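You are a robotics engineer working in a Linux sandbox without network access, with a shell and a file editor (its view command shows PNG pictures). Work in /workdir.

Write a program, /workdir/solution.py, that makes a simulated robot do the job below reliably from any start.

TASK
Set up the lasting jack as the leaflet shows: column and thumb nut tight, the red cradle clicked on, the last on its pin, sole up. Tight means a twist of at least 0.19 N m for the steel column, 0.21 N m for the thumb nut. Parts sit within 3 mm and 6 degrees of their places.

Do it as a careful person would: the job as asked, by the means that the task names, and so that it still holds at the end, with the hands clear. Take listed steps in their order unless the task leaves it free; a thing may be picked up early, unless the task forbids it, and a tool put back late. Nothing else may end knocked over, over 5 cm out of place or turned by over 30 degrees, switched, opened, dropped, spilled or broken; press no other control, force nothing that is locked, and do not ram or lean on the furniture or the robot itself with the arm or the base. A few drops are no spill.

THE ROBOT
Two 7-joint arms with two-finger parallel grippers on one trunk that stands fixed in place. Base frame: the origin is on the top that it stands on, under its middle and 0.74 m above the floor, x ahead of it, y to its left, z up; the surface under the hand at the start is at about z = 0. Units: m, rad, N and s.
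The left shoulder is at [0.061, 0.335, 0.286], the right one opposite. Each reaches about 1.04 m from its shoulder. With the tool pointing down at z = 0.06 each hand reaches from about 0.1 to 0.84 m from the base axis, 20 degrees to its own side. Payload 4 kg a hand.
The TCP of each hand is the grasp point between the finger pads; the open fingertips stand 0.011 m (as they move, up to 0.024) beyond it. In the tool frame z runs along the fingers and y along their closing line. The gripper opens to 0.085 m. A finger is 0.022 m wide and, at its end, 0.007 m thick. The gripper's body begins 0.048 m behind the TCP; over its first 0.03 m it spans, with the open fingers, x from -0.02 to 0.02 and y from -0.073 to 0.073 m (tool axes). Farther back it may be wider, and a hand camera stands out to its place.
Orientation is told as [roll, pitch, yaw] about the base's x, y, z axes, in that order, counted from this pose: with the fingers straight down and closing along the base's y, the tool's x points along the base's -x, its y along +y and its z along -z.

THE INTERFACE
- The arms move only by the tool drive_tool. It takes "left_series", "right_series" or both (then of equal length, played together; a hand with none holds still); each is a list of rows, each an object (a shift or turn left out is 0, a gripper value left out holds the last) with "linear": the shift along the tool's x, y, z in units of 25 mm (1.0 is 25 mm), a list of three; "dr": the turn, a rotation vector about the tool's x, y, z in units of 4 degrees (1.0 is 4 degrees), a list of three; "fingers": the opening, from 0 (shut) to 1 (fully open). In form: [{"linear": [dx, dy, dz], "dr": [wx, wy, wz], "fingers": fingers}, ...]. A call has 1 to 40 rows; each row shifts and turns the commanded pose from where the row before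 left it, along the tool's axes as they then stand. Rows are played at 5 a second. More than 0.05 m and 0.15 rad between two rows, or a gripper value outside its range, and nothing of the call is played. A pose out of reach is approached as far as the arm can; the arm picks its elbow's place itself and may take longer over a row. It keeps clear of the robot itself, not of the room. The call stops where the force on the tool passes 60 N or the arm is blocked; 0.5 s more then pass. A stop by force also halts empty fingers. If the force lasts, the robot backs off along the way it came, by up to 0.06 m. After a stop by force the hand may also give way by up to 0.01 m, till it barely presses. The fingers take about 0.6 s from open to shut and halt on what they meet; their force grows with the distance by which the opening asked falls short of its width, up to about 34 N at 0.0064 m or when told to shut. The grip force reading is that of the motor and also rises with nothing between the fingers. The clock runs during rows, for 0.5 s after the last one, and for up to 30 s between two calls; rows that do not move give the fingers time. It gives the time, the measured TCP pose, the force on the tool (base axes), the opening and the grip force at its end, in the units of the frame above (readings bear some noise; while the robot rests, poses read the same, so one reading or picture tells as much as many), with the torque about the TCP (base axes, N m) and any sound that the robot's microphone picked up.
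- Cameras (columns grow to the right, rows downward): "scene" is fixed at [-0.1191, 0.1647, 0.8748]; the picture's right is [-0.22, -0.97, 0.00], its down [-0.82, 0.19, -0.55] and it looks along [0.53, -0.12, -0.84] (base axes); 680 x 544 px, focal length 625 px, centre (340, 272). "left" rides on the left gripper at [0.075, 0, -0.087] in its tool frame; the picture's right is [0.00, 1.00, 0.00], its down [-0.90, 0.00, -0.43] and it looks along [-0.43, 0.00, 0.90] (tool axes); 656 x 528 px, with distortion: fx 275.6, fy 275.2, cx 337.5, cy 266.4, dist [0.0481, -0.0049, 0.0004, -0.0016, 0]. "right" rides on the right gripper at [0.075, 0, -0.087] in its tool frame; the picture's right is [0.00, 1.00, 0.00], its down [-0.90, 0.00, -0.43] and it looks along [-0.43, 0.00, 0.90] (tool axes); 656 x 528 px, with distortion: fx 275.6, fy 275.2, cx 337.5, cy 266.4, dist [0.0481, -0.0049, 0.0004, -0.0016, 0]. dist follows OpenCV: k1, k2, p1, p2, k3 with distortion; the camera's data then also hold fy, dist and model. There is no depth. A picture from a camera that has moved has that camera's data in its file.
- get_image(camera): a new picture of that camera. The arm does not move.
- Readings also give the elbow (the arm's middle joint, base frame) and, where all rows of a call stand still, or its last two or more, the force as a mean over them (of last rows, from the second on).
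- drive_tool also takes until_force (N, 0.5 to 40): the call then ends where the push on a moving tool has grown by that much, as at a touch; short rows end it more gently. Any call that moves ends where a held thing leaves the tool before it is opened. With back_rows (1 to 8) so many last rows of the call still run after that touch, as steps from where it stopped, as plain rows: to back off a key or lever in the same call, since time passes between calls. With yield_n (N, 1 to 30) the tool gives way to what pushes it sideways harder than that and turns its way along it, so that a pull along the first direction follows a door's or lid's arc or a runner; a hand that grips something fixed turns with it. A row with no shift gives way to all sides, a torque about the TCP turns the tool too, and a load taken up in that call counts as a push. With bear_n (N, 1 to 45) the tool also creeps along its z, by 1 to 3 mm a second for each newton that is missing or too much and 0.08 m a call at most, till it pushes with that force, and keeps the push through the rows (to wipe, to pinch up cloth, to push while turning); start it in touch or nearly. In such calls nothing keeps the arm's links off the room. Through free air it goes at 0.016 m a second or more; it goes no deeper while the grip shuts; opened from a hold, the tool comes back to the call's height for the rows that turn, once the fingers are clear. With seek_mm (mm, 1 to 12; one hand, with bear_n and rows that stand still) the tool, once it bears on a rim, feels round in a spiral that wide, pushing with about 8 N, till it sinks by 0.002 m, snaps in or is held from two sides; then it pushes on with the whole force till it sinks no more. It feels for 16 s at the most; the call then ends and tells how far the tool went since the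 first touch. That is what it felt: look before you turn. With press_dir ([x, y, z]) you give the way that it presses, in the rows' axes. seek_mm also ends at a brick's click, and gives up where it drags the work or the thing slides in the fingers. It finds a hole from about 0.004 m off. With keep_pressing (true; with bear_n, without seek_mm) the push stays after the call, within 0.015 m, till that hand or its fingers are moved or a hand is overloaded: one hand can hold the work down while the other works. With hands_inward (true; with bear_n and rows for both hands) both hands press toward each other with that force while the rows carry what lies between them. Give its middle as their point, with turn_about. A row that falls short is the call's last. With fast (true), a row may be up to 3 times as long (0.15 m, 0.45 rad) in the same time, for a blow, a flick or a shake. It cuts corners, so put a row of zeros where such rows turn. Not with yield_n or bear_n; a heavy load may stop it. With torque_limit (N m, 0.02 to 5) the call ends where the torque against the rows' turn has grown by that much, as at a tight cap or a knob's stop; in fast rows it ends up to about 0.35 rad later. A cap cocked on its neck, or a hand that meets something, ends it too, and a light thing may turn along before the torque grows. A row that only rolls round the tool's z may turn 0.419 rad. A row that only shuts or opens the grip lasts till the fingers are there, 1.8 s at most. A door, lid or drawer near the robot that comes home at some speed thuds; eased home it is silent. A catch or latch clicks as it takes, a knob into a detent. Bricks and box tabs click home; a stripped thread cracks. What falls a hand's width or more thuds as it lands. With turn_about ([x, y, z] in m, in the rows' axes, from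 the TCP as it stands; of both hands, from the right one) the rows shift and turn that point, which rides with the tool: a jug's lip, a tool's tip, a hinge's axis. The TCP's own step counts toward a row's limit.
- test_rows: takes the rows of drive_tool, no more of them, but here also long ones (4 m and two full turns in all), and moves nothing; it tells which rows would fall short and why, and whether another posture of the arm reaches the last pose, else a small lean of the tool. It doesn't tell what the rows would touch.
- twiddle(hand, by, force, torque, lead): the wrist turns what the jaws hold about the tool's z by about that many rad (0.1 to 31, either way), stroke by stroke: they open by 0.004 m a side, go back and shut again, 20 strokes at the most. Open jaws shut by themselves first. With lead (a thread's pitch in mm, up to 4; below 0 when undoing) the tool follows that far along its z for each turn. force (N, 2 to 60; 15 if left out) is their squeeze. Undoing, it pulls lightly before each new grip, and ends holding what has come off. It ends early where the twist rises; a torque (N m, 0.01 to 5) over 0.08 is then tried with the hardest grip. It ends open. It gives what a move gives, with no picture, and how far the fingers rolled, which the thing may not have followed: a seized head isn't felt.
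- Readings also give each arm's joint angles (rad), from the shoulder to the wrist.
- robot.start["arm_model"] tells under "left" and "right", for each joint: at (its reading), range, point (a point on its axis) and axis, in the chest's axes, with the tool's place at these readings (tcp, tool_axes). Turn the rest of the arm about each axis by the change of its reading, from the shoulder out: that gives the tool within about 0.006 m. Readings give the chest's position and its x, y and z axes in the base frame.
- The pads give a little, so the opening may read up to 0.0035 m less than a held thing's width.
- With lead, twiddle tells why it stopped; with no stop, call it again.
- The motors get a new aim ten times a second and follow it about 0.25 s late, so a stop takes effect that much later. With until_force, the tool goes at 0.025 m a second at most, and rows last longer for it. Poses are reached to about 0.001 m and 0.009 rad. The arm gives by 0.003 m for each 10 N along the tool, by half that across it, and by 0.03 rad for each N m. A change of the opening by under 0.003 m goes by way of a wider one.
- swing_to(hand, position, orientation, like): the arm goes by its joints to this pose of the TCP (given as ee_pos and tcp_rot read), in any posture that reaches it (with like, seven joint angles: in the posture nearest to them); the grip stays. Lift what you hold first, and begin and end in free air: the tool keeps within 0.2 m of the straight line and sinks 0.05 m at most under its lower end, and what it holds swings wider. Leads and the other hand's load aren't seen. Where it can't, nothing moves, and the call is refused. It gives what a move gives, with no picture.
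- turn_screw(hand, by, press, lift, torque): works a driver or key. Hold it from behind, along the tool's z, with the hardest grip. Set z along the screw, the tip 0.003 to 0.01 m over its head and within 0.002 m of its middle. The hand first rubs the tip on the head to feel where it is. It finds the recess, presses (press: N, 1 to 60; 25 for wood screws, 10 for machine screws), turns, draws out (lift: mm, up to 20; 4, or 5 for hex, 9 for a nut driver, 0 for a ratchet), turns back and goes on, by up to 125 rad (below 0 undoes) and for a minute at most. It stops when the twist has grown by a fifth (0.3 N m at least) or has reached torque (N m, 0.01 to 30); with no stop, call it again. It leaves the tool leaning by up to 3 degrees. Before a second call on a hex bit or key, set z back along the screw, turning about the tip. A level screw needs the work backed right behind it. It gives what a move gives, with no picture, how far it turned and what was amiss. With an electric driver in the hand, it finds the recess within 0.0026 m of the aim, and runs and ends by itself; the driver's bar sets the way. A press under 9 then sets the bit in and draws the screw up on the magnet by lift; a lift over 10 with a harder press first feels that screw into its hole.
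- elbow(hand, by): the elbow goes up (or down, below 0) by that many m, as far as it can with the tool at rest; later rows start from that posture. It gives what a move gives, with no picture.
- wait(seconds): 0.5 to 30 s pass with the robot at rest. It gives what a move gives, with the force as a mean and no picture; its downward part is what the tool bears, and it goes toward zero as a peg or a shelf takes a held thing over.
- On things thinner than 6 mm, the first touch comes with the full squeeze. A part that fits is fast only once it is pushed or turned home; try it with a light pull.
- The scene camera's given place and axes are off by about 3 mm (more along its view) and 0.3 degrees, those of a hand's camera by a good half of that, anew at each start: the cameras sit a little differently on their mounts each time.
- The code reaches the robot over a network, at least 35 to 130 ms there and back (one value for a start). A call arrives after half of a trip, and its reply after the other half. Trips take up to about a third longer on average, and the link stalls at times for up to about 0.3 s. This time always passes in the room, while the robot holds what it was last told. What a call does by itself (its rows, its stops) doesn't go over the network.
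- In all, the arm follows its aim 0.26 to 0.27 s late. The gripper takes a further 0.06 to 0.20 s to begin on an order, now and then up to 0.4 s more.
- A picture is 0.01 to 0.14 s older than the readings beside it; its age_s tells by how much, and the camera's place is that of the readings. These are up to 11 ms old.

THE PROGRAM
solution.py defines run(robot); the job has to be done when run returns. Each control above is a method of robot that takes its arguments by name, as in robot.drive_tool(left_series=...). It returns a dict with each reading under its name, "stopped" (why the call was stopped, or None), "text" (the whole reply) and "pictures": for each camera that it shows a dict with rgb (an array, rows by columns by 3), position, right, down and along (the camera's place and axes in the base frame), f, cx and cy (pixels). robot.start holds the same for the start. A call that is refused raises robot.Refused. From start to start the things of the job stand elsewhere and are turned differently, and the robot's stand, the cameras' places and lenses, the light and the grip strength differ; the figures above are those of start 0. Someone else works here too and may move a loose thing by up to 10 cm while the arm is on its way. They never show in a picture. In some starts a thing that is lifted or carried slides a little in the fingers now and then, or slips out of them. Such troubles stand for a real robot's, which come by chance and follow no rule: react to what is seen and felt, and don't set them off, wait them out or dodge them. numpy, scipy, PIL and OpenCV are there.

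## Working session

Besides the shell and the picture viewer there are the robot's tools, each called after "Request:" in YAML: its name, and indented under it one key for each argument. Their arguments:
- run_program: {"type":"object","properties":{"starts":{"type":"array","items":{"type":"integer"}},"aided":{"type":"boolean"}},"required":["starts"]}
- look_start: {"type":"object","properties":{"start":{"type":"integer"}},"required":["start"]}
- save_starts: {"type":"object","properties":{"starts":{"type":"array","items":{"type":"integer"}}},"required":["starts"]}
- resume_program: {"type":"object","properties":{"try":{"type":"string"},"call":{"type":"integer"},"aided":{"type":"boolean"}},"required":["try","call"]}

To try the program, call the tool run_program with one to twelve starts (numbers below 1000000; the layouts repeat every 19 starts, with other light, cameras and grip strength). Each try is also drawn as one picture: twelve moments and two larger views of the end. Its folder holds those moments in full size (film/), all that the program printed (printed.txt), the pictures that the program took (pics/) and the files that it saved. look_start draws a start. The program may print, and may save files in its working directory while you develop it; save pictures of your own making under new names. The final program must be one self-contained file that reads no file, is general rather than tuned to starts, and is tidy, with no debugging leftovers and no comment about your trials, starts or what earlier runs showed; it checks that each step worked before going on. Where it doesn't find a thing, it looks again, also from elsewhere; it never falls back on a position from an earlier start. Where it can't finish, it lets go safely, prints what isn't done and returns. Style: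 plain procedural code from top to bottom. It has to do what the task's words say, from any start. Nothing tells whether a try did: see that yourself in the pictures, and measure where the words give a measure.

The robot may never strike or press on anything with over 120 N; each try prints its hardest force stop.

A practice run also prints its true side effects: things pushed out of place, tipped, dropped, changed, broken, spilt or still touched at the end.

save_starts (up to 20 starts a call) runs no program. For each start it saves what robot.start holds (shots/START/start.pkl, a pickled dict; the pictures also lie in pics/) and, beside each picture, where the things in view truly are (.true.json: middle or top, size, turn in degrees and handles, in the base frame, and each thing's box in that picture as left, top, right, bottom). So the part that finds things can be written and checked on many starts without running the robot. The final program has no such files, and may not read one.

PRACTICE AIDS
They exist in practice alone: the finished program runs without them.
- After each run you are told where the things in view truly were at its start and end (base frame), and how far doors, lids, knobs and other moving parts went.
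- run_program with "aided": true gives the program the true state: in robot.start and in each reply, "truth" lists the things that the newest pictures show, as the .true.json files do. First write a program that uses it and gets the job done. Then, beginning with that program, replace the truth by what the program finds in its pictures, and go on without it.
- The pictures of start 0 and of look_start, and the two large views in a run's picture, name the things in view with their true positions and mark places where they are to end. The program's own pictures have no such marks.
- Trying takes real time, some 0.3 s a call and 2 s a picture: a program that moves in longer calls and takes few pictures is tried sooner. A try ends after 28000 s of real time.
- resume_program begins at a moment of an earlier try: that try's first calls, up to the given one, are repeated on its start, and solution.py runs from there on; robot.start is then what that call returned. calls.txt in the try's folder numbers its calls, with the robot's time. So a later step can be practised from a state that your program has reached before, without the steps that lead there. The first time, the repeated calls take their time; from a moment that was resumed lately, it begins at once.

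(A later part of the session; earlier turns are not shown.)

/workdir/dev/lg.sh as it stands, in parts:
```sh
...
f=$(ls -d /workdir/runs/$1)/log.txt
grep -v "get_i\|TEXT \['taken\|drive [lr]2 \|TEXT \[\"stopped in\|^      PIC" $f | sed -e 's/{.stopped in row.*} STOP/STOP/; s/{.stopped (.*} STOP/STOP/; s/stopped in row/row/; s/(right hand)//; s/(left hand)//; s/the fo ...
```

```bash
cd /workdir; f() { grep -v "get_i\|TEXT \['taken\|drive [lr]2 \|TEXT \[\"stopped in\|free_hands\|PIC" | sed -e 's/{.stopped in row/ROW/; s/the force on the tool changed by as much.*/FORCE/; s/, /,/g'| cut -c1-230; }; r=035_start65; n=$(grep -n "^> insert" runs/$r/log.txt | sed -n 6p | cut -d: -f1); sed -n "$((n-6)),$((n+45))p" runs/$r/log.txt | f; grep -h "press_home" runs/03[05]*/log.txt | cut -c1-60
```

```text
   #316 688.1 drive l4 p[253.5 -60.4 22.9] r[0.4 -0.2 98.4] F[-0.3,0.0,0.5] T[0.01,-0.02,0.04] w72.3 g0 {'until_force': 6}  
   #317 689.8 drive l3 p[253.5 -60.5 23.1] r[0.4 -0.2 98.4] F[0.2,0.4,3.0] T[0.04,0.0,0.01] w58.0 g45   
< close_on cradle w 58.0 [252.9 -60.5 -0.0] tilt 0.0 yaw -81.7 | err [-0.1 0.5 -0.0] true tilt 0 yaw -82.0 cpu 0.0
   #318 692.7 drive l6 p[253.1 -61.2 62.1] r[0.4 -0.2 98.4] F[0.0,-0.8,-0.3] T[-0.02,-0.02,-0.01] w58.0 g44 {'until_force': 14}  
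< pick_up cradle missing [] cpu 0.2
   #319 694.9 swing l p[289.3 79.2 192.5] r[0.0 -0.1 90.1] F[0.2,0.5,-0.7] T[0.0,-0.02,0.01] w58.0 g44 dq 0.05   
> insert left [289.6 79.0 120.5] tilt 0.0 yaw -90.0 
> check_grasp left cradle {'doubt': False}
  fit cradle 0.77 moved [0.1 0.8 -1.7] 0.8  | err [0.5 0.9 -1.8] true tilt 0 yaw -90.0
< check_grasp part moved in tool axes [0.0 0.0 0.0] [0.0 0.0 0.0] | err [0.4 0.2 -0.1] true tilt 0 yaw -90.0 -> [289.4 79.2 168.9] tilt 0.1 yaw -89.9 cpu 0.1
   #322 698.9 drive l5 p[290.7 79.3 156.4] r[0.0 -0.1 90.1] F[0.1,-0.2,-0.8] T[0.01,0.02,-0.01] w58.0 g45 {'until_force': 6}  
   #323 700.4 drive l4 p[289.4 78.8 156.3] r[0.0 -0.1 90.1] F[0.1,0.6,-0.7] T[0.03,-0.01,0.0] w58.0 g44 {'until_force': 6}  
   #324 702.1 drive l9 p[289.6 78.6 143.9] r[0.4 -0.2 90.2] F[0.8,-0.6,-4.2] T[-0.03,0.11,-0.01] w58.0 g45 {'until_force': 4} {'heard': 'snap','stopped in row 6 (left hand)': "FORCE
      TEXT ['heard: snap',"stopped in row 6 (left hand): FORCE
< insert off seat [0.3 0.3 7.5] cpu 0.1
< press_home True off seat [0.3 0.3 7.5] cpu 0.0
   #325 703.6 drive l3 p[288.6 79.0 146.8] r[0.0 -0.1 90.1] F[0.0,-0.1,-0.2] T[-0.04,-0.01,0.01] w72.3 g0  {'heard': 'pop'} 
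      TEXT ['heard: pop']
   #326 706.0 drive l8 p[288.2 76.9 238.2] r[0.0 -0.1 90.1] F[-0.7,-0.9,-0.4] T[0.0,0.01,-0.02] w72.1 g0   
   #327 707.4 drive l3 p[288.2 76.9 238.1] r[0.0 -0.1 90.1] F[-0.1,-0.4,0.0] T[0.0,0.0,-0.03] w85.1 g0   
< on_its_way cradle 0.86 off seat [0.3 0.1 4.7] | err [-0.3 0.3 -1.4] true tilt 0 yaw -90.0 cpu 0.0
< confirm cradle cpu 0.0
< fit cradle cpu 1.3
> fit =========== last 
< plan_for last last ['takes'] left w55 tilt 0 q [-0.082  0.551  0.     1.806 -0.     0.784  2.046] cpu 1.8
> pick_up left last [507.2 379.6 0.0] tilt 0.0 yaw 67.5 
   #330 713.4 swing l p[424.4 184.8 218.3] r[0.2 0.4 79.0] F[-1.1,0.2,1.2] T[-0.03,0.01,-0.02] w85.1 g0 dq 0.00   
   #331 716.1 swing l p[501.2 364.8 192.0] r[-0.1 0.2 67.5] F[0.5,-0.6,1.0] T[0.03,0.0,-0.01] w85.1 g0 dq 0.01   
   #332 717.6 swing l p[500.8 364.5 111.4] r[0.0 0.1 67.5] F[-0.5,-0.4,1.1] T[0.0,-0.02,0.0] w85.1 g0 dq 0.02   
  fit last 0.88 moved [0.4 0.1 0.0] 0.1  | err [-0.1 0.1 0.1] true tilt 0 yaw -22.0
   #335 720.4 drive l3 p[500.6 364.5 111.8] r[-0.1 0.1 67.5] F[-0.5,0.3,0.3] T[0.05,0.02,0.0] w69.1 g0   
   #336 723.8 drive l6 p[501.3 366.1 57.7] r[-0.1 0.1 67.5] F[0.3,0.4,-0.4] T[0.0,0.01,0.01] w69.1 g0 {'until_force': 6}  
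   #337 725.3 drive l4 p[501.1 364.5 56.7] r[0.2 -0.2 67.5] F[-0.4,-0.5,-0.5] T[-0.02,-0.01,0.03] w69.1 g0 {'until_force': 6}  
   #338 728.0 drive l5 p[502.0 364.7 21.9] r[0.2 -0.2 67.5] F[-0.6,-0.3,-0.3] T[-0.03,-0.01,-0.02] w69.1 g0 {'until_force': 6}  
   #339 729.6 drive l3 p[502.0 364.7 22.1] r[0.2 -0.2 67.5] F[0.4,0.1,-0.9] T[0.05,-0.02,-0.03] w54.6 g45   
< close_on last w 54.6 [507.6 379.7 0.0] tilt 0.0 yaw 67.5 | err [-0.1 0.1 0.1] true tilt 1 yaw -22.0 cpu 0.0
   #340 732.5 drive l5 p[502.2 365.3 63.0] r[0.2 -0.2 67.5] F[0.4,-0.3,-2.6] T[0.0,0.0,0.09] w54.6 g44 {'until_force': 14}  
< pick_up last missing [] cpu 0.3
> pass_over left 
   #341 737.3 swing l p[502.2 365.5 362.7] r[0.1 -0.2 67.5] F[0.4,-0.4,-1.6] T[-0.05,0.01,-0.01] w54.6 g45 dq 0.04   
< press_home True off seat [0.6 -0.3 4.5] cpu 0.0
< press_home True off seat [0.3 -0.1 2.3] cpu 0.0
< press_home True off seat [0.2 -0.4 4.6] cpu 0.0
< press_home True off seat [0.1 -0.4 8.2] cpu 0.0
< press_home True off seat [0.6 0.1 3.9] cpu 0.0
< press_home True off seat [0.7 -0.1 3.4] cpu 0.0
< press_home True off seat [0.6 -0.5 3.4] cpu 0.0
< press_home True off seat [1.1 -0.0 14.1] cpu 0.0
< press_home True off seat [1.2 -0.1 5.2] cpu 0.0
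< press_home True off seat [0.5 -0.6 3.2] cpu 0.0
< press_home True off seat [0.4 -0.1 3.7] cpu 0.0
< press_home True off seat [0.6 -0.3 2.2] cpu 0.0
< press_home True off seat [0.3 -0.2 3.0] cpu 0.0
< press_home False off seat [2.0 8.2 8.6] cpu 0.0
< press_home False off seat [2.1 6.3 4.4] cpu 0.0
< press_home False off seat [1.4 3.2 5.1] cpu 0.0
< press_home False off seat [1.8 3.6 7.2] cpu 0.0
< press_home False off seat [1.2 7.1 7.6] cpu 0.0
< press_home False off seat [2.1 6.3 15.7] cpu 0.0
< press_home True off seat [0.2 -0.2 0.3] cpu 0.0
< press_home True off seat [0.5 -0.0 2.8] cpu 0.0
< press_home True off seat [0.1 0.0 6.5] cpu 0.0
< press_home True off seat [0.6 -0.2 2.1] cpu 0.0
< press_home True off seat [1.2 -0.3 4.5] cpu 0.0
< press_home True off seat [0.3 0.1 3.0] cpu 0.0
< press_home True off seat [0.3 0.3 7.5] cpu 0.0
< press_home True off seat [0.3 -0.1 4.5] cpu 0.0
< press_home True off seat [0.7 -0.1 3.3] cpu 0.0
< press_home True off seat [0.5 -0.3 10.0] cpu 0.0
```

```bash
cd /workdir; grep -ho "{'heard': '[^']*'" runs/0[23]*/log.txt | sort | uniq -c; grep -l "'heard': '[^']*pop" runs/0[23]*/log.txt; for r in $(grep -l "'heard': '[^']*pop" runs/0[23]*/log.txt); do echo $r; grep -v "TEXT" $r | grep -B3 -A1 "'heard': '[^']*pop" | sed -e 's/.stopped in row/ROW/; s/the force on the tool changed by as much.*/FORCE/; s/, /,/g'| cut -c1-200; done
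```

```text
      1 {'heard': 'pop'
     45 {'heard': 'snap'
     10 {'heard': 'thud'
runs/035_start65/log.txt
runs/035_start65/log.txt
   #324 702.1 drive l9 p[289.6 78.6 143.9] r[0.4 -0.2 90.2] F[0.8,-0.6,-4.2] T[-0.03,0.11,-0.01] w58.0 g45 {'until_force': 4} {'heard': 'snap',ROW 6 (left hand)': "FORCE
< insert off seat [0.3 0.3 7.5] cpu 0.1
< press_home True off seat [0.3 0.3 7.5] cpu 0.0
   #325 703.6 drive l3 p[288.6 79.0 146.8] r[0.0 -0.1 90.1] F[0.0,-0.1,-0.2] T[-0.04,-0.01,0.01] w72.3 g0  {'heard': 'pop'} 
   #326 706.0 drive l8 p[288.2 76.9 238.2] r[0.0 -0.1 90.1] F[-0.7,-0.9,-0.4] T[0.0,0.01,-0.02] w72.1 g0   
```

```bash
cd /workdir; for r in runs/03[05]*/log.txt; do grep -v "TEXT\|^<" $r | grep -B1 -A2 -m1 "'heard': '[^']*snap" | sed -e 's/.stopped in row/ROW/; s/the force on the tool changed by as much.*/FORCE/; s/, /,/g; s/ r\[[^]]*\]//; s/ T\[[^]]*\]//'| cut -c1-150; echo; done | head -90
```

```text
   #407 868.3 drive l9 p[238.7 28.3 153.2] F[0.9,0.5,-1.3] w21.8 g27 {'until_force': 4} {ROW 4 (left hand)': "FORCE
   #408 870.1 drive l6 p[238.7 28.5 146.4] F[-0.8,5.6,9.8] w21.8 g27 {'bear_n': 10,'press_dir': [0.008999878500492074,-0.0019999176672676816,0.9999575
   #409 872.2 drive l3 p[238.7 28.6 146.4] F[0.6,0.2,0.1] w36.5 g0   
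   #410 874.4 drive l8 p[238.6 27.0 231.9] F[0.0,1.2,-0.4] w36.5 g0   

   #336 717.4 drive r9 p[290.0 -21.1 152.9] F[-0.3,0.6,-0.5] w21.9 g41 {'until_force': 4} {ROW 4 (right hand)': "FORCE
   #337 719.2 drive r6 p[289.8 -21.5 146.0] F[-5.5,-2.9,7.9] w21.9 g41 {'bear_n': 10,'press_dir': [0.004999979166692708,-0.001999973666735683,0.999985
   #338 721.1 drive r3 p[289.7 -21.6 146.0] F[0.3,-0.3,-0.3] w36.0 g0   
   #339 723.4 drive r8 p[292.1 -19.7 231.6] F[0.4,0.1,-0.4] w36.0 g0   

   #422 888.7 drive l9 p[240.8 78.7 154.4] F[-1.0,0.7,0.3] w21.9 g30 {'until_force': 4} {ROW 5 (left hand)': "FORCE
   #423 890.5 drive l6 p[240.5 78.6 147.1] F[-4.8,1.4,8.7] w21.9 g29 {'bear_n': 10,'press_dir': [-0.0019999986666669333,0.003999981333365867,0.9999900
   #424 892.4 drive l3 p[240.5 78.6 147.1] F[-0.1,-0.4,-0.2] w36.5 g0   
   #425 894.6 drive l8 p[242.0 78.0 232.2] F[-0.1,-1.3,-0.9] w36.5 g0   

   #368 770.3 drive r4 p[428.8 60.1 158.8] F[-0.3,-0.5,0.2] w22.1 g32 {'until_force': 6}  
   #369 772.2 drive r9 p[428.5 60.2 145.8] F[-0.8,0.5,-1.5] w22.1 g31 {'until_force': 4} {'heard': 'snap',ROW 7 (right hand)': "FORCE
   #370 773.6 drive r3 p[429.1 60.2 146.9] F[0.8,-0.9,0.7] w36.3 g0   
   #371 775.8 drive r8 p[427.8 60.4 238.0] F[0.4,-0.5,-0.3] w36.3 g0   

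   #335 703.7 drive l4 p[239.5 28.7 158.2] F[0.5,1.0,0.0] w21.9 g27 {'until_force': 6}  
   #336 705.6 drive l9 p[239.1 28.4 146.2] F[-0.3,0.2,-2.1] w21.9 g27 {'until_force': 4} {'heard': 'snap',ROW 7 (left hand)': "FORCE
   #337 707.2 drive l3 p[239.5 28.3 146.9] F[-0.1,0.5,0.3] w36.3 g0   
   #338 709.3 drive l8 p[240.4 28.0 236.6] F[-0.8,0.0,0.1] w36.3 g0   

   #385 807.0 drive r4 p[239.5 27.9 159.4] F[-0.5,-0.2,0.8] w22.1 g34 {'until_force': 6}  
   #386 809.0 drive r9 p[239.1 28.6 146.7] F[0.0,0.3,-1.7] w22.1 g34 {'until_force': 4} {'heard': 'snap',ROW 7 (right hand)': "FORCE
   #387 810.5 drive r3 p[239.2 28.6 147.7] F[0.0,0.2,-0.9] w36.4 g0   
   #388 812.7 drive r8 p[240.0 28.1 236.0] F[0.2,0.0,-0.4] w36.4 g0   

   #331 699.3 drive l9 p[290.2 78.2 153.8] F[1.3,0.9,-0.1] w22.0 g29 {'until_force': 4} {ROW 4 (left hand)': "FORCE
   #332 701.0 drive l6 p[290.4 78.7 146.4] F[-0.3,2.3,9.9] w22.0 g29 {'bear_n': 10,'press_dir': [-0.0019999986666669333,-0.003999981333365866,0.999990
   #333 703.1 drive l3 p[290.4 78.7 146.4] F[-0.8,0.2,0.6] w36.6 g0   
   #334 705.2 drive l8 p[289.6 76.5 232.6] F[0.1,-0.1,-0.1] w36.6 g0   

   #706 1487.5 drive l4 p[290.2 78.3 157.5] F[0.1,-0.7,-0.9] w58.1 g34 {'until_force': 6}  
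   #707 1489.3 drive l9 p[290.4 77.6 145.1] F[-0.7,-0.8,-0.9] w58.1 g34 {'until_force': 4} {'heard': 'snap',ROW 7 (left hand)': "FORCE
   #708 1490.8 drive l3 p[290.4 77.5 146.0] F[0.3,-0.2,-0.7] w72.1 g0   
   #709 1492.9 drive l8 p[290.0 76.5 235.3] F[-0.6,0.7,0.6] w72.1 g0   

   #399 862.2 drive l4 p[189.9 77.9 159.7] F[0.3,-0.1,-0.7] w22.1 g29 {'until_force': 6}  
   #400 864.1 drive l9 p[189.9 77.3 146.6] F[-0.5,-2.3,-0.5] w22.1 g28 {'until_force': 4} {'heard': 'snap',ROW 7 (left hand)': "FORCE
   #401 865.5 drive l3 p[190.2 77.9 147.7] F[0.6,0.0,0.8] w36.6 g0   
   #402 867.7 drive l8 p[190.5 78.5 237.6] F[0.2,-0.5,0.9] w36.6 g0   


   #351 752.3 drive l4 p[140.1 -20.9 158.9] F[0.1,0.3,-0.2] w22.0 g31 {'until_force': 6}  
   #352 754.2 drive l9 p[140.4 -21.2 146.1] F[0.3,-1.5,-2.7] w22.0 g31 {'until_force': 4} {'heard': 'snap',ROW 7 (left hand)': "FORCE
   #353 755.7 drive l3 p[140.3 -21.4 147.4] F[0.0,-0.5,0.0] w36.3 g0   
   #354 757.9 drive l8 p[140.4 -21.8 237.1] F[-0.7,-0.8,-0.5] w36.3 g0   

   #334 722.1 drive l4 p[290.5 78.6 158.2] F[0.4,0.6,-1.7] w22.0 g40 {'until_force': 6}  
   #335 724.0 drive l9 p[290.3 78.3 145.7] F[1.1,-0.7,-4.5] w22.0 g39 {'until_force': 4} {'heard': 'snap',ROW 7 (left hand)': "FORCE
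   #336 725.6 drive l3 p[290.5 78.3 146.5] F[-0.2,-0.5,0.1] w36.0 g0   
   #337 727.9 drive l8 p[292.3 77.7 236.1] F[0.2,0.2,0.0] w36.0 g0   

   #358 746.2 drive r4 p[428.4 59.8 159.0] F[0.1,-0.1,-0.3] w22.2 g44 {'until_force': 6}  
   #359 748.3 drive r9 p[428.7 59.9 145.9] F[-0.3,-1.0,-0.8] w22.2 g44 {'until_force': 4} {'heard': 'snap',ROW 7 (right hand)': "FORCE
   #360 749.7 drive r3 p[429.0 60.4 147.0] F[-0.2,0.0,0.4] w36.0 g0   
   #361 751.9 drive r8 p[428.8 59.9 236.1] F[0.3,-0.2,0.0] w36.0 g0   

   #396 841.9 drive r4 p[289.1 -21.7 159.0] F[0.4,-0.9,-0.1] w21.8 g24 {'until_force': 6}  
   #397 843.9 drive r9 p[289.1 -21.3 146.6] F[1.9,1.1,-1.2] w21.8 g24 {'until_force': 4} {'heard': 'snap',ROW 7 (right hand)': "FORCE
   #398 845.3 drive r3 p[288.8 -22.0 147.5] F[-0.9,-0.2,0.0] w36.3 g0   
   #399 847.5 drive r8 p[287.2 -21.5 237.6] F[0.7,0.0,-0.2] w36.3 g0   

   #1083 2537.7 drive r4 p[240.1 28.1 159.6] F[0.0,-0.6,0.1] w21.9 g33 {'until_force': 6}  
   #1084 2539.6 drive r9 p[240.1 28.7 147.1] F[0.5,0.6,-3.1] w21.9 g32 {'until_force': 4} {'heard': 'snap',ROW 7 (right hand)': "FORCE
   #1085 2541.0 drive r3 p[240.0 28.6 148.3] F[0.0,0.3,0.4] w36.3 g0   
   #1086 2543.2 drive r8 p[240.8 28.1 238.5] F[0.1,-0.1,-0.9] w36.3 g0   

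   #373 783.9 drive r4 p[289.5 -21.8 159.5] F[0.1,-0.5,0.0] w22.0 g26 {'until_force': 6}  
   #374 785.7 drive r9 p[290.0 -21.5 146.9] F[0.3,0.9,-2.2] w22.0 g26 {'until_force': 4} {'heard': 'snap',ROW 6 (right hand)': "FORCE
   #375 787.1 drive r3 p[290.1 -21.5 147.7] F[-0.6,1.3,0.1] w36.7 g0   
   #376 789.3 drive r8 p[287.6 -24.1 238.7] F[0.6,0.1,0.5] w36.7 g0   

   #338 749.4 drive r4 p[240.3 29.8 164.2] F[0.2,1.0,-0.6] w21.9 g32 {'until_force': 6}  
   #339 751.2 drive r8 p[240.1 28.8 152.6] F[1.3,0.0,-3.0] w21.9 g32 {'until_force': 4} {'heard': 'snap',ROW 6 (right hand)': "FORCE
   #340 752.8 drive r3 p[239.8 28.6 153.5] F[-0.8,-0.3,-0.5] w36.4 g0   
   #341 755.0 drive r8 p[239.0 29.4 243.5] F[1.3,0.1,0.0] w36.4 g0   

   #365 754.1 drive l4 p[239.8 78.3 159.1] F[-0.2,0.2,0.0] w21.8 g35 {'until_force': 6}  
   #366 756.0 drive l9 p[240.2 78.6 146.7] F[0.7,-0.1,-2.4] w21.8 g34 {'until_force': 4} {'heard': 'snap',ROW 7 (left hand)': "FORCE
   #367 757.6 drive l3 p[240.0 78.7 147.8] F[-0.2,-0.6,-0.5] w36.4 g0   
   #368 759.7 drive l8 p[239.3 78.1 238.0] F[-0.2,0.9,-0.2] w36.4 g0   

   #342 750.4 drive l4 p[289.8 78.9 158.7] F[0.9,0.0,0.5] w22.2 g37 {'until_force': 6}  
   #343 752.5 drive l9 p[290.2 77.7 146.3] F[-0.8,-1.6,-1.3] w22.2 g37 {'until_force': 4} {'heard': 'snap',ROW 8 (left hand)': "FORCE
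   #344 753.9 drive l3 p[290.3 78.2 147.3] F[0.3,-0.3,-0.2] w37.0 g0   
   #345 756.1 drive l8 p[290.4 77.0 239.9] F[0.1,-0.5,-0.3] w37.0 g0   
```

```bash
cd /workdir; r=035_start59; grep -n "fit TROUBLE\|^< search\|^< plan_for\|close_on\|^> put_down\|^> pass\|^  fit\|^< insert\|take_in\|press_home\|^< examine\|on_its_way cradle" runs/$r/log.txt | sed -n '/spacer slipped/,$p' | sed -e 's/true tilt/tt/; s/cpu.*//; s/ q \[.*//' | cut -c1-150 | head -130
```

```text
330:!! fit TROUBLE the spacer slipped out of the fingers
352:  fit spacer 0.47 moved [-0.0 0.2 0.0] 0.1  | err [-42.7 75.6 23.6] tt 0 yaw 164.0
353:  fit spacer 0.43 moved [0.4 2.4 -7.1] 5.1  | err [-42.3 78.0 16.5] tt 0 yaw 164.0
354:< examine spacer [263.8 -4.8 28.6] tilt 90.0 yaw -94.6 0.47 | err [-42.7 75.6 23.6] tt 0 yaw 164.0 
438:  fit spacer 0.33 moved [0.0 -0.0 0.0] 0.2  | err [-16.4 8.2 23.6] tt 0 yaw 164.0
439:  fit spacer 0.31 moved [-0.2 0.4 -2.8] 6.1  | err [-16.6 8.7 20.8] tt 0 yaw 164.0
440:< examine spacer [285.2 -76.3 28.6] tilt 90.0 yaw 174.9 0.33 | err [-16.4 8.2 23.6] tt 0 yaw 164.0 
472:< search spacer[263.8 -4.8 28.6] tilt 90.0 yaw -94.6 | err [-42.7 75.6 23.6] tt 0 yaw 164.0 
473:< plan_for spacer spacer ['rest'] right w26 tilt 20
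485:  fit spacer 0.32 moved [2.4 7.5 -0.0] 2.4  | err [-40.2 83.1 23.6] tt 0 yaw 164.0
488:!! fit TROUBLE the spacer did not lie as expected
585:  fit spacer 0.32 moved [-0.0 -0.1 0.0] 0.1  | err [-42.8 85.8 23.6] tt 0 yaw 164.0
586:  fit spacer 0.47 moved [-0.3 -0.3 -6.7] 10.3  | err [-43.1 85.5 16.9] tt 0 yaw 164.0
587:< examine spacer [263.3 5.5 21.1] tilt 79.8 yaw -103.4 0.47 | err [-43.1 85.5 16.9] tt 0 yaw 164.0 
637:  fit spacer 0.35 moved [2.6 -1.5 -0.0] 1.1  | err [-58.7 115.1 33.8] tt 0 yaw 164.0
638:  fit spacer 0.36 moved [0.9 -0.6 -2.6] 1.5  | err [-57.8 114.5 31.2] tt 0 yaw 164.0
639:< examine spacer [240.8 31.3 38.8] tilt 90.0 yaw 147.5 0.35 | err [-58.7 115.1 33.8] tt 0 yaw 164.0 
663:< search spacer[263.3 5.5 21.1] tilt 79.8 yaw -103.4 | err [-43.1 85.5 16.9] tt 0 yaw 164.0 
666:!! fit TROUBLE no hand can take the spacer as it lies
692:  fit spacer 0.45 moved [0.0 -0.0 -0.0] 0.0  | err [-59.3 109.5 33.8] tt 0 yaw 164.0
693:  fit spacer 0.46 moved [-0.2 0.2 -1.8] 0.4  | err [-59.5 109.7 32.0] tt 0 yaw 164.0
694:< examine spacer [240.2 25.8 38.8] tilt 90.0 yaw 146.4 0.45 | err [-59.3 109.5 33.8] tt 0 yaw 164.0 
697:  fit spacer 0.46 moved [-0.1 2.2 -0.0] 1.6  | err [-41.3 80.7 23.6] tt 0 yaw 164.0
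698:  fit spacer 0.52 moved [-0.4 -1.2 3.0] 9.7  | err [-41.6 79.6 26.6] tt 0 yaw 164.0
699:< examine spacer [264.8 -0.5 30.8] tilt 80.4 yaw -102.4 0.52 | err [-41.6 79.6 26.6] tt 0 yaw 164.0 
700:< search spacer[264.8 -0.5 30.8] tilt 80.4 yaw -102.4 | err [-41.6 79.6 26.6] tt 0 yaw 164.0 
701:< plan_for spacer spacer ['rest'] right w26 tilt 11
709:  fit spacer 0.37 moved [1.4 -3.3 0.0] 5.0  | err [-40.2 76.2 26.6] tt 0 yaw 164.0
717:!! close_on TROUBLE the fingers closed to 0 mm, which is not the spacer
720:!! fit TROUBLE the fingers closed to 0 mm, which is not the spacer
861:  fit spacer 0.32 moved [0.0 -0.0 -0.0] 0.3  | err [-44.6 63.5 33.8] tt 0 yaw 164.0
862:  fit spacer 0.51 moved [0.1 -1.1 -4.1] 11.9  | err [-44.5 62.4 29.7] tt 0 yaw 164.0
863:< examine spacer [253.1 -17.6 33.8] tilt 78.1 yaw 75.0 0.51 | err [-44.5 62.4 29.7] tt 0 yaw 164.0 
864:< search spacer[253.1 -17.6 33.8] tilt 78.1 yaw 75.0 | err [-44.5 62.4 29.7] tt 0 yaw 164.0 
865:< plan_for spacer spacer ['rest', 'useful'] right w26 tilt 11
876:  fit spacer 0.20 moved [-0.1 -3.0 -0.0] 1.1  | err [-44.5 59.4 29.7] tt 0 yaw 164.0
879:!! fit TROUBLE the spacer did not lie as expected
903:  fit spacer 0.53 moved [0.0 0.2 -0.0] 0.3  | err [-42.2 82.5 23.6] tt 0 yaw 164.0
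904:  fit spacer 0.69 moved [-0.3 -1.7 -2.0] 8.4  | err [-42.5 80.8 21.6] tt 0 yaw 164.0
905:< examine spacer [264.0 0.8 25.9] tilt 81.6 yaw -100.8 0.69 | err [-42.5 80.8 21.6] tt 0 yaw 164.0 
906:< search spacer[264.0 0.8 25.9] tilt 81.6 yaw -100.8 | err [-42.5 80.8 21.6] tt 0 yaw 164.0 
907:< plan_for spacer spacer ['rest'] right w26 tilt 29
917:  fit spacer 0.63 moved [0.2 12.9 -0.0] 0.3  | err [-42.3 93.7 21.6] tt 0 yaw 164.0
919:!! fit TROUBLE the spacer did not lie as expected
925:< plan_for spacer spacer ['rest'] right w26 tilt 37
932:  fit spacer 0.50 moved [1.4 1.8 -0.0] 0.0  | err [-40.9 95.5 21.6] tt 0 yaw 164.0
942:!! close_on TROUBLE the fingers closed to 0 mm, which is not the spacer
945:!! fit TROUBLE the fingers closed to 0 mm, which is not the spacer
1024:  fit spacer 0.59 moved [0.0 0.0 -0.0] 0.0  | err [-0.2 0.2 -0.5] tt 0 yaw 164.0
1025:  fit spacer 0.59 moved [-0.0 0.0 -0.0] 0.6  | err [-0.2 0.2 -0.5] tt 0 yaw 164.0
1026:< examine spacer [301.8 -79.8 0.0] tilt 0.0 yaw 0.0 0.59 | err [-0.2 0.2 -0.5] tt 0 yaw 164.0 
1027:< search spacer[301.8 -79.8 0.0] tilt 0.0 yaw 0.0 | err [-0.2 0.2 -0.5] tt 0 yaw 164.0 
1028:< plan_for spacer spacer [] left w26 tilt 0
1037:  fit spacer 0.62 moved [-0.3 0.1 0.0] 0.0  | err [-0.4 0.3 -0.5] tt 0 yaw 164.0
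1043:< close_on spacer w 25.8 [301.6 -79.7 0.0] tilt 0.0 yaw -0.0 | err [-0.4 0.3 -0.5] tt 0 yaw 164.0 
1053:  fit spacer 0.62 moved [-0.2 0.2 0.2] 1.1  | err [-0.2 0.3 0.2] tt 0 yaw 164.0
1059:< insert off seat [0.5 -0.2 2.2] 
1071:< plan_for nut nut ['rest', 'useful'] left w32 tilt 6
1078:  fit nut 0.71 moved [-0.1 0.0 0.0] 0.0  | err [0.2 0.1 0.0] tt 0 yaw 28.0
1086:!! close_on TROUBLE the fingers closed to 0 mm, which is not the nut
1089:!! fit TROUBLE the fingers closed to 0 mm, which is not the nut
1120:  fit nut 0.74 moved [0.0 0.0 -0.0] 0.0  | err [0.3 -0.2 -0.0] tt 0 yaw 21.0
1133:< examine nut [103.0 -196.0 -0.0] tilt 0.0 yaw 0.0 0.73 | err [0.0 -0.0 -0.0] tt 0 yaw 21.0 
1134:< search nut[103.0 -196.0 -0.0] tilt 0.0 yaw 0.0 | err [0.0 -0.0 -0.0] tt 0 yaw 21.0 
1135:< plan_for nut nut [] left w32 tilt 0
1147:  fit nut 0.64 moved [0.0 -0.4 -0.0] 0.0  | err [0.1 -0.5 -0.0] tt 0 yaw 21.0
1153:< close_on nut w 31.5 [103.1 -196.5 -0.0] tilt 0.0 yaw 0.0 | err [0.1 -0.5 -0.0] tt 0 yaw 21.0 
1163:  fit nut 0.63 moved [-1.0 0.9 -1.4] 1.9  | err [-0.3 0.8 -1.6] tt 0 yaw 21.0
1168:< insert off seat [0.5 7.6 2.8] 
1268:< plan_for cradle cradle [] left w22 tilt 0
1275:  fit cradle 0.88 moved [-0.4 0.2 -0.0] 0.4  | err [-0.0 -0.3 0.0] tt 0 yaw -110.0
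1282:< close_on cradle w 22.1 [118.0 -128.3 0.0] tilt 0.0 yaw -110.3 | err [-0.0 0.7 0.0] tt 0 yaw -110.0 
1288:!! fit TROUBLE the cradle slipped out of the fingers
1302:< on_its_way cradle 0.10 off seat [0.3 0.8 16.6] | err [7.1 70.3 68.3] tt 0 yaw -134.0 
1310:< on_its_way cradle 0.05 off seat [0.3 0.6 9.9] | err [6.9 70.3 68.1] tt 0 yaw -134.0 
1311:  fit cradle 0.56 moved [-0.0 -0.0 -0.0] 0.0  | err [-1.6 0.5 -27.0] tt 0 yaw -134.0
1312:  fit cradle 0.60 moved [0.2 -0.4 4.1] 3.2  | err [-1.4 0.2 -22.9] tt 0 yaw -134.0
1313:< examine cradle [231.4 -41.5 48.0] tilt 180.0 yaw 46.5 0.56 | err [-1.6 0.5 -27.0] tt 0 yaw -134.0 
1314:< search cradle[231.4 -41.5 48.0] tilt 180.0 yaw 46.5 | err [-1.6 0.5 -27.0] tt 0 yaw -134.0 
1315:< plan_for cradle cradle ['takes'] left w58 tilt 0
1322:  fit cradle 0.55 moved [-9.9 -5.8 -0.0] 0.1  | err [-11.5 -5.3 -27.0] tt 0 yaw -134.0
1324:!! fit TROUBLE the cradle did not lie as expected
1330:< plan_for cradle cradle ['takes'] left w58 tilt 0
1338:  fit cradle 0.20 moved [1.8 -2.3 -0.0] 0.4  | err [-9.7 -7.6 -27.0] tt 0 yaw -134.0
1341:!! fit TROUBLE the cradle did not lie as expected
1354:< on_its_way cradle 0.00 off seat [0.0 0.0 0.0] | err [6.9 70.6 67.5] tt 0 yaw -134.0 
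1361:< on_its_way cradle 0.00 off seat [0.0 0.0 0.0] | err [6.9 70.6 67.5] tt 0 yaw -134.0 
1362:  fit cradle 0.57 moved [-0.0 0.0 0.0] 0.1  | err [17.3 -10.7 -27.0] tt 0 yaw -134.0
1363:  fit cradle 0.72 moved [-10.7 5.2 16.8] 0.7  | err [6.7 -5.5 -10.2] tt 0 yaw -134.0
1364:< examine cradle [239.6 -47.5 64.8] tilt 179.5 yaw 46.2 0.72 | err [6.7 -5.5 -10.2] tt 0 yaw -134.0 
1365:< search cradle[239.6 -47.5 64.8] tilt 179.5 yaw 46.2 | err [6.7 -5.5 -10.2] tt 0 yaw -134.0 
1366:< plan_for cradle cradle ['takes'] right w58 tilt 0
1377:  fit cradle 0.78 moved [-8.4 4.1 0.0] 0.3  | err [-1.7 -1.4 -10.2] tt 0 yaw -134.0
1379:!! fit TROUBLE the cradle did not lie as expected
1385:< plan_for cradle cradle ['takes'] left w58 tilt 0
1395:  fit cradle 0.73 moved [2.5 2.6 0.0] 0.6  | err [0.8 1.1 -10.2] tt 0 yaw -134.0
1401:< close_on cradle w 58.3 [233.7 -40.9 64.8] tilt 179.5 yaw 45.2 | err [1.8 1.1 -10.2] tt 1 yaw -134.0 
1404:> pass_over left 
1421:  fit cradle 0.71 moved [-2.5 -0.1 -3.1] 0.9  | err [0.3 -6.7 0.3] tt 91 yaw -177.0
1428:< close_on cradle w 21.9 [368.2 9.3 206.3] tilt 89.7 yaw 1.0 | err [0.3 -6.7 0.3] tt 91 yaw -177.0 
1440:  fit cradle 0.72 moved [0.0 4.9 0.0] 1.0  | err [0.2 -1.7 0.1] tt 91 yaw -177.0
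1457:  fit cradle 0.77 moved [0.1 0.1 0.3] 0.5  | err [-0.3 0.4 1.3] tt 179 yaw 90.0
1466:< insert off seat [0.7 4.2 2.6] 
1476:< press_home False off seat [2.0 8.2 8.6] 
1484:< on_its_way cradle 0.79 off seat [0.9 4.4 1.3] | err [-0.9 -0.6 1.9] tt 180 yaw 90.0 
1491:< on_its_way cradle 0.74 off seat [0.9 9.3 2.0] | err [-1.1 -0.5 6.8] tt 180 yaw 90.0 
1498:< on_its_way cradle 0.70 off seat [1.1 9.4 3.2] | err [-0.6 -0.4 6.9] tt 180 yaw 90.0 
1505:< on_its_way cradle 0.66 off seat [1.3 2.9 2.0] | err [-0.1 -0.5 0.4] tt 180 yaw 90.0 
1508:!! fit TROUBLE the cradle is not seen at its place
1521:< on_its_way cradle 0.48 off seat [0.2 1.9 36.1] | err [-1.0 -1.3 -0.7] tt 180 yaw 90.0 
1528:< on_its_way cradle 0.62 off seat [1.3 2.4 2.5] | err [-0.6 -0.2 -0.2] tt 180 yaw 90.0 
1529:  fit cradle 0.69 moved [0.0 0.7 0.0] 0.6  | err [-0.6 0.5 -0.2] tt 180 yaw 90.0
1530:  fit cradle 0.68 moved [0.3 -0.3 0.3] 3.0  | err [-0.3 0.1 0.1] tt 180 yaw 90.0
1531:< examine cradle [240.4 30.5 122.8] tilt 0.0 yaw -90.5 0.69 | err [-0.6 0.5 -0.2] tt 180 yaw 90.0 
1532:< search cradle[240.4 30.5 122.8] tilt 0.0 yaw -90.5 | err [-0.6 0.5 -0.2] tt 180 yaw 90.0 
1533:> take_in_place cradle 
1545:< close_on cradle w 21.7 [239.9 28.6 122.8] tilt 0.0 yaw -90.0 | err [-1.1 0.6 -0.2] tt 180 yaw 90.0 
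1546:< take_in_place  
1556:< press_home False off seat [2.1 6.3 4.4] 
1564:< on_its_way cradle 0.73 off seat [1.2 -1.5 7.6] | err [-1.9 0.4 -4.0] tt 180 yaw 90.0 
1566:!! fit TROUBLE the cradle is not fast yet
1572:> take_in_place cradle 
1578:< close_on cradle w 22.0 [239.9 28.6 120.5] tilt 0.0 yaw -90.0 | err [-2.1 -0.4 -2.5] tt 180 yaw 90.0 
1579:< take_in_place  
1589:< press_home False off seat [1.4 3.2 5.1] 
1597:< on_its_way cradle 0.71 off seat [1.0 -2.1 11.7] | err [-2.6 0.7 -4.6] tt 180 yaw 90.0 
1599:!! fit TROUBLE the cradle is not fast yet
1605:> take_in_place cradle 
1613:< close_on cradle w 22.3 [239.9 28.6 120.5] tilt 0.0 yaw 90.0 | err [-3.1 -0.4 -2.5] tt 179 yaw 90.0 
1614:< take_in_place  
```

```bash
cd /workdir; ls; ls runs | tail -20; wc -l src/*; cat src/a_base.py
```

```text
dev
pics
runs
shots
solution.py
src
start0
030_start48
030_start50
030_start52
030_start54
031_start40
032_start40
033_start40
034_start40
035_start57
035_start58
035_start59
035_start60
035_start61
035_start62
035_start63
035_start64
035_start65
035_start66
035_start67
035_start68
  245 src/a_base.py
  410 src/b_arm.py
  446 src/c_see.py
  272 src/d_look.py
  335 src/e_plan.py
  428 src/f_job.py
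 2136 total
"""Sets up the lasting jack: column, pin, slide, spacer, nut, cradle, last.

Lengths are in m, except in the drawings of the parts (mm). Poses are 4 x 4
matrices. A grasp is the pose of the tool in the frame of the part it holds.
"""
from contextlib import suppress
from functools import lru_cache
from itertools import islice, product

import cv2
import numpy as np
from scipy.spatial import ConvexHull
from scipy.spatial.transform import Rotation

HANDS = ("left", "right")
OTHER = {"left": "right", "right": "left"}
SIDE = {"left": 1, "right": -1}
OPEN = 0.085
UP = np.array([0.0, 0.0, 1.0])
RANDOM = np.random.default_rng(0)

LINK = {}   # the robot
READ = {}   # its newest readings
ARM = {}    # the kinematics of each arm
MOUNT = {}  # each camera's deviation from its given place
ROOM = {}   # the bench's outline, the wall, the colour of the wood
WHERE = {}  # the pose of each thing that lies or is fitted somewhere
HELD = {}   # for each hand that holds a part: its name, the grasp and its width
MISSING = {}  # parts that are to be searched for, with the place to begin at
DONE = []   # the parts that are fitted and checked
HEARD = []  # the sounds picked up while working on the present part
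SETBACKS = []  # what went wrong with the present part


class Trouble(Exception):
    """A step did not work out; the text says why."""


# ---------------------------------------------------------------- poses

def pose(position=(0, 0, 0), turn=(0, 0, 0)):
    """A pose from a position and a rotation vector or matrix."""
    T = np.eye(4)
    T[:3, :3] = turn if np.ndim(turn) == 2 else cv2.Rodrigues(np.array(turn, float))[0]
    T[:3, 3] = position
    return T


def spin(angle):
    return pose(turn=(0, 0, angle))


def inverse(T):
    return pose(-T[:3, 3] @ T[:3, :3], T[:3, :3].T)


def apply(T, points):
    return np.asarray(points) @ T[:3, :3].T + T[:3, 3]


def unit(v):
    return v / (np.linalg.norm(v, axis=-1, keepdims=True) + 1e-12)


def squared_up(R):
    u, _, vt = np.linalg.svd(R)
    return u @ vt


def turn_between(A, B):
    """The rotation vector from pose A to pose B, in A's axes."""
    return Rotation.from_matrix(A[:3, :3].T @ B[:3, :3]).as_rotvec()


def gap(A, B):
    return np.linalg.norm(A[:3, 3] - B[:3, 3])


def apart(A, B):
    """The angle between two orientations."""
    return np.arccos(np.clip((np.trace(A[:3, :3].T @ B[:3, :3]) - 1) / 2, -1, 1))


def raised(T, height):
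    return pose((0, 0, height)) @ T


def backed(T, distance):
    return T @ pose((0, 0, -distance))


def pointing(position, along, closing):
    """A tool pose from the way the fingers point and the line they close on."""
    return pose(position, np.column_stack([np.cross(closing, along), closing, along]))


DOWN = pose(turn=np.diag([-1.0, 1.0, -1.0]))


# ---------------------------------------------------------------- the things

def lathe(profile, at=(0, 0), sides=24):
    a = np.arange(sides) * 2 * np.pi / sides
    return np.array([np.c_[at[0] + r * np.cos(a), at[1] + r * np.sin(a), np.full(sides, z)]
                     for r, z in profile])


def block(x0, x1, y0, y1, z0, z1):
    return np.array([[(x0, y0, z), (x1, y0, z), (x1, y1, z), (x0, y1, z)] for z in (z0, z1)], float)


def rounded_slab(half_x, half_y, radius, height):
    a = np.concatenate([np.linspace(0, np.pi / 2, 5) + k * np.pi / 2 for k in range(4)])
    corner = np.repeat([(1, 1), (-1, 1), (-1, -1), (1, -1)], 5, 0) * (half_x - radius, half_y - radius)
    outline = corner + radius * np.c_[np.cos(a), np.sin(a)]
    return np.array([np.c_[outline, np.full(20, z)] for z in (0, height)])


def last_body():
    # Cross sections from heel to toe: x, middle y, sole z, top z, four half widths going up.
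    sections = [
        (-77.3, 0.5, 3.8, 22.0, 4.7, 4.0, 3.0, 2.0), (-74, 1.0, 0.7, 44.3, 14.9, 10.5, 6.1, 2.3),
        (-69, 1.0, 0.3, 61.8, 20.5, 15.7, 8.5, 3.9), (-61, 1.0, 0.3, 66.0, 25.8, 20.0, 10.5, 7.7),
        (-45, 0.4, 0.3, 66.0, 26.8, 20.2, 12.4, 8.7), (-20, 0.0, 0.3, 66.0, 25.8, 20.3, 12.0, 7.0),
        (-8, 0.0, 0.3, 60.4, 26.6, 20.4, 13.4, 6.3), (6, 0.1, 0.0, 48.5, 28.9, 24.0, 14.5, 5.7),
        (20, 0.5, 0.0, 37.6, 31.5, 27.7, 16.7, 5.3), (36, 0.8, 0.0, 31.2, 33.2, 31.3, 18.4, 5.6),
        (52, 1.6, 0.0, 26.5, 30.6, 29.4, 17.8, 5.7), (64, 1.8, 0.6, 24.0, 25.6, 24.5, 15.8, 4.8),
        (72, 2.3, 2.3, 20.6, 17.5, 17.5, 12.2, 4.2), (77.4, 2.3, 7.9, 15.1, 6.3, 5.7, 2.4, 2.2)]
    rings = []
    for x, y, sole, top, w0, w1, w2, w3 in sections:
        height = top - sole
        welt = min(7, 0.3 * height)
        half = np.array([(0.85 * w0, 0), (0.97 * w0, 0.35 * welt), (w0, welt),
                         (w1, welt + 0.45 * (height - welt)), (w2, welt + 0.85 * (height - welt)), (w3, height)])
        rings.append(np.c_[np.full(12, x), np.vstack([half, half[::-1] * (-1, 1)]) + (y, sole)])
    return np.array(rings)


def cradle_body():
    stations = [(-29, 22), (-27, 22), (-20, 16), (20, 16), (27, 22), (29, 22)]
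    return np.array([[(-11, y, 0), (-11, y, z), (11, y, z), (11, y, 0)] for y, z in stations], float)


def leaflet_body():
    return np.array([[(x, -96, 0), (x, 96, 0), (x, 55, 265)] for x in (-210, 210)], float)


def bore(radius, at, z):
    """The mouth of a hole, drawn as a thin disc."""
    return lathe([(radius, z), (radius, z + 0.05)], at, 16)


def make_model(colour, solids, round_=False, smooth=False):
    """A mesh of stacked rings, with samples of its edges and of its skin."""
    vertices, faces, boxes, count = [], [], [], 0
    for rings in solids:
        m, n = rings.shape[:2]
        i = np.arange(n)
        j = (i + 1) % n
        for a in count + n * np.arange(m - 1):
            faces += [np.c_[a + i, a + j, a + n + j], np.c_[a + i, a + n + j, a + n + i]]
        end = count + m * n
        faces += [np.c_[count + j, count + i, np.full(n, end)], np.c_[end - n + i, end - n + j, np.full(n, end + 1)]]
        v = np.vstack([rings.reshape(-1, 3), rings[0].mean(0), rings[-1].mean(0)]) / 1000
        vertices.append(v)
        boxes.append((pose((v.max(0) + v.min(0)) / 2), np.ptp(v, axis=0) / 2))
        count = end + 2
    V, F = np.vstack(vertices), np.vstack(faces)
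    corners = V[F]
    cross = np.cross(corners[:, 1] - corners[:, 0], corners[:, 2] - corners[:, 0])
    normals, areas = unit(cross), np.linalg.norm(cross, axis=1) / 2
    size = np.ptp(V, axis=0).max()

    owner = {(f[k], f[(k + 1) % 3]): i for i, f in enumerate(F) for k in range(3)}
    edges = []
    for (a, b), f in owner.items():
        g = owner[b, a]
        if a < b and normals[f] @ normals[g] < 0.99999:
            n = max(1, round(np.linalg.norm(V[a] - V[b]) / (0.0012 + size / 50)))
            edges += [(*(V[a] + (V[b] - V[a]) * (k + 0.5) / n), *unit(V[b] - V[a]), f, g) for k in range(n)]
    edges = np.array(edges)
    pair = edges[:, 6:].astype(int)
    crease = ((normals[pair[:, 0]] * normals[pair[:, 1]]).sum(1) < 0.88) & (not smooth)

    n = int(np.clip(areas.sum() / 0.004 ** 2, 200, 2000))
    on_face = RANDOM.choice(len(F), n, p=areas / areas.sum())
    skin = (corners[on_face] * RANDOM.dirichlet((1, 1, 1), n)[:, :, None]).sum(1)
    cloud = np.vstack([edges[:, :3], skin])
    cloud = cloud[np.unique(np.round(cloud / 0.003), axis=0, return_index=True)[1]]
    volumes = np.linalg.det(corners)
    return dict(colour=colour, round=round_, size=size, vertices=V, corners=corners, normals=normals, boxes=boxes,
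                edge=edges[:, :3], tangent=edges[:, 3:6], pair=pair, crease=crease, skin=skin, on_face=on_face,
                cloud=cloud, centre=volumes @ corners.sum(1) / 4 / volumes.sum())


PLATE_TOP = 0.016
SHORT_STUD, LONG_STUD, POST = -75.0, 88.0, 21.5
LAST_HOLE = (-41.6, 1.2, 66.0)
MODEL = {
    "plate": make_model("blue", [
        rounded_slab(124.8, 49.9, 12, 15.8), block(13, 103, 15.6, 23, 16, 20.3), block(13, 103, -23, -15.6, 16, 20.3),
        lathe([(6, 16), (6, 27), (5, 28)], (SHORT_STUD, 0), 12), lathe([(4, 16), (4, 44), (3, 45)], (LONG_STUD, 0), 12)]
        + [bore(4.7, (x, y), 16.85) for x in (-110, 110) for y in (-38, 38)]),
    "leaflet": make_model("paper", [leaflet_body()]),
    "holder": make_model("pine", [block(-30, 30, -30, 30, 0, 16), block(-7, 7, -7, 7, 16, 16.05)]),
    "column": make_model("steel", [lathe([(16, 0), (16, 51), (16.3, 52), (16.3, 75), (6, 75), (6, 55)])], True),
    "pin": make_model("brass", [lathe([(5.7, 0), (5.7, 20), (12.5, 20), (12.5, 28), (4.7, 28), (4.7, 50.5),
                                       (3.2, 52)])], True),
    "slide": make_model("steel", [block(-50, 50, -15, 15, 0, 10), block(-44, -26, -9, 9, 10, 104.5),
                                  block(-40, -30, -5, 5, 104.5, 113), bore(4.5, (31.5, 0), 10)]),
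    "spacer": make_model("black", [lathe([(4.4, 4.4), (4.4, 0), (12.9, 0), (12.9, 9), (4.4, 9), (4.4, 4.6)])], True),
    "nut": make_model("brass", [lathe([(4.3, 8.9), (4.3, 0), (10, 0), (10, 6), (15.7, 6), (15.7, 18), (4.3, 18),
                                       (4.3, 9.1)])], True),
    "cradle": make_model("red", [cradle_body()]),
    "last": make_model("green", [last_body(), bore(5.5, LAST_HOLE[:2], 66.05)], smooth=True),
}

ORDER = ("column", "pin", "slide", "spacer", "nut", "cradle", "last")


def in_plate(x, y, z, turn=(0, 0, 0)):
    return pose(np.array([x, y, z]) / 1000, turn)


# Each part's place on the plate, and how far above that it first meets what it goes onto.
SEAT = {"column": in_plate(SHORT_STUD, 0, 16), "pin": in_plate(SHORT_STUD, 0, 71),
        "slide": in_plate(POST + 35, 0, 16), "spacer": in_plate(LONG_STUD, 0, 26), "nut": in_plate(LONG_STUD, 0, 35),
        "cradle": in_plate(POST, 0, 120.5),
        "last": in_plate(SHORT_STUD - LAST_HOLE[0], LAST_HOLE[1], 99 + LAST_HOLE[2], (np.pi, 0, 0))}
ENTRY = {"column": 0.012, "pin": 0.020, "slide": 0.029, "spacer": 0.019, "nut": 0.010, "cradle": 0.0085, "last": 0.024}
# For the threaded parts: how far they screw down, their pitch, and the twist that counts as tight.
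THREAD = {"column": (0.007, 0.00175, 0.19), "nut": (0.007, 0.00125, 0.21)}


def seat(name):
    return WHERE["plate"] @ SEAT[name]


def symmetries(name):
    turns = 24 if MODEL[name]["round"] else 2 if name == "cradle" else 1
    return [spin(2 * np.pi * k / turns) for k in range(turns)]


def centre(name, T):
    return apply(T, MODEL[name]["centre"])
```

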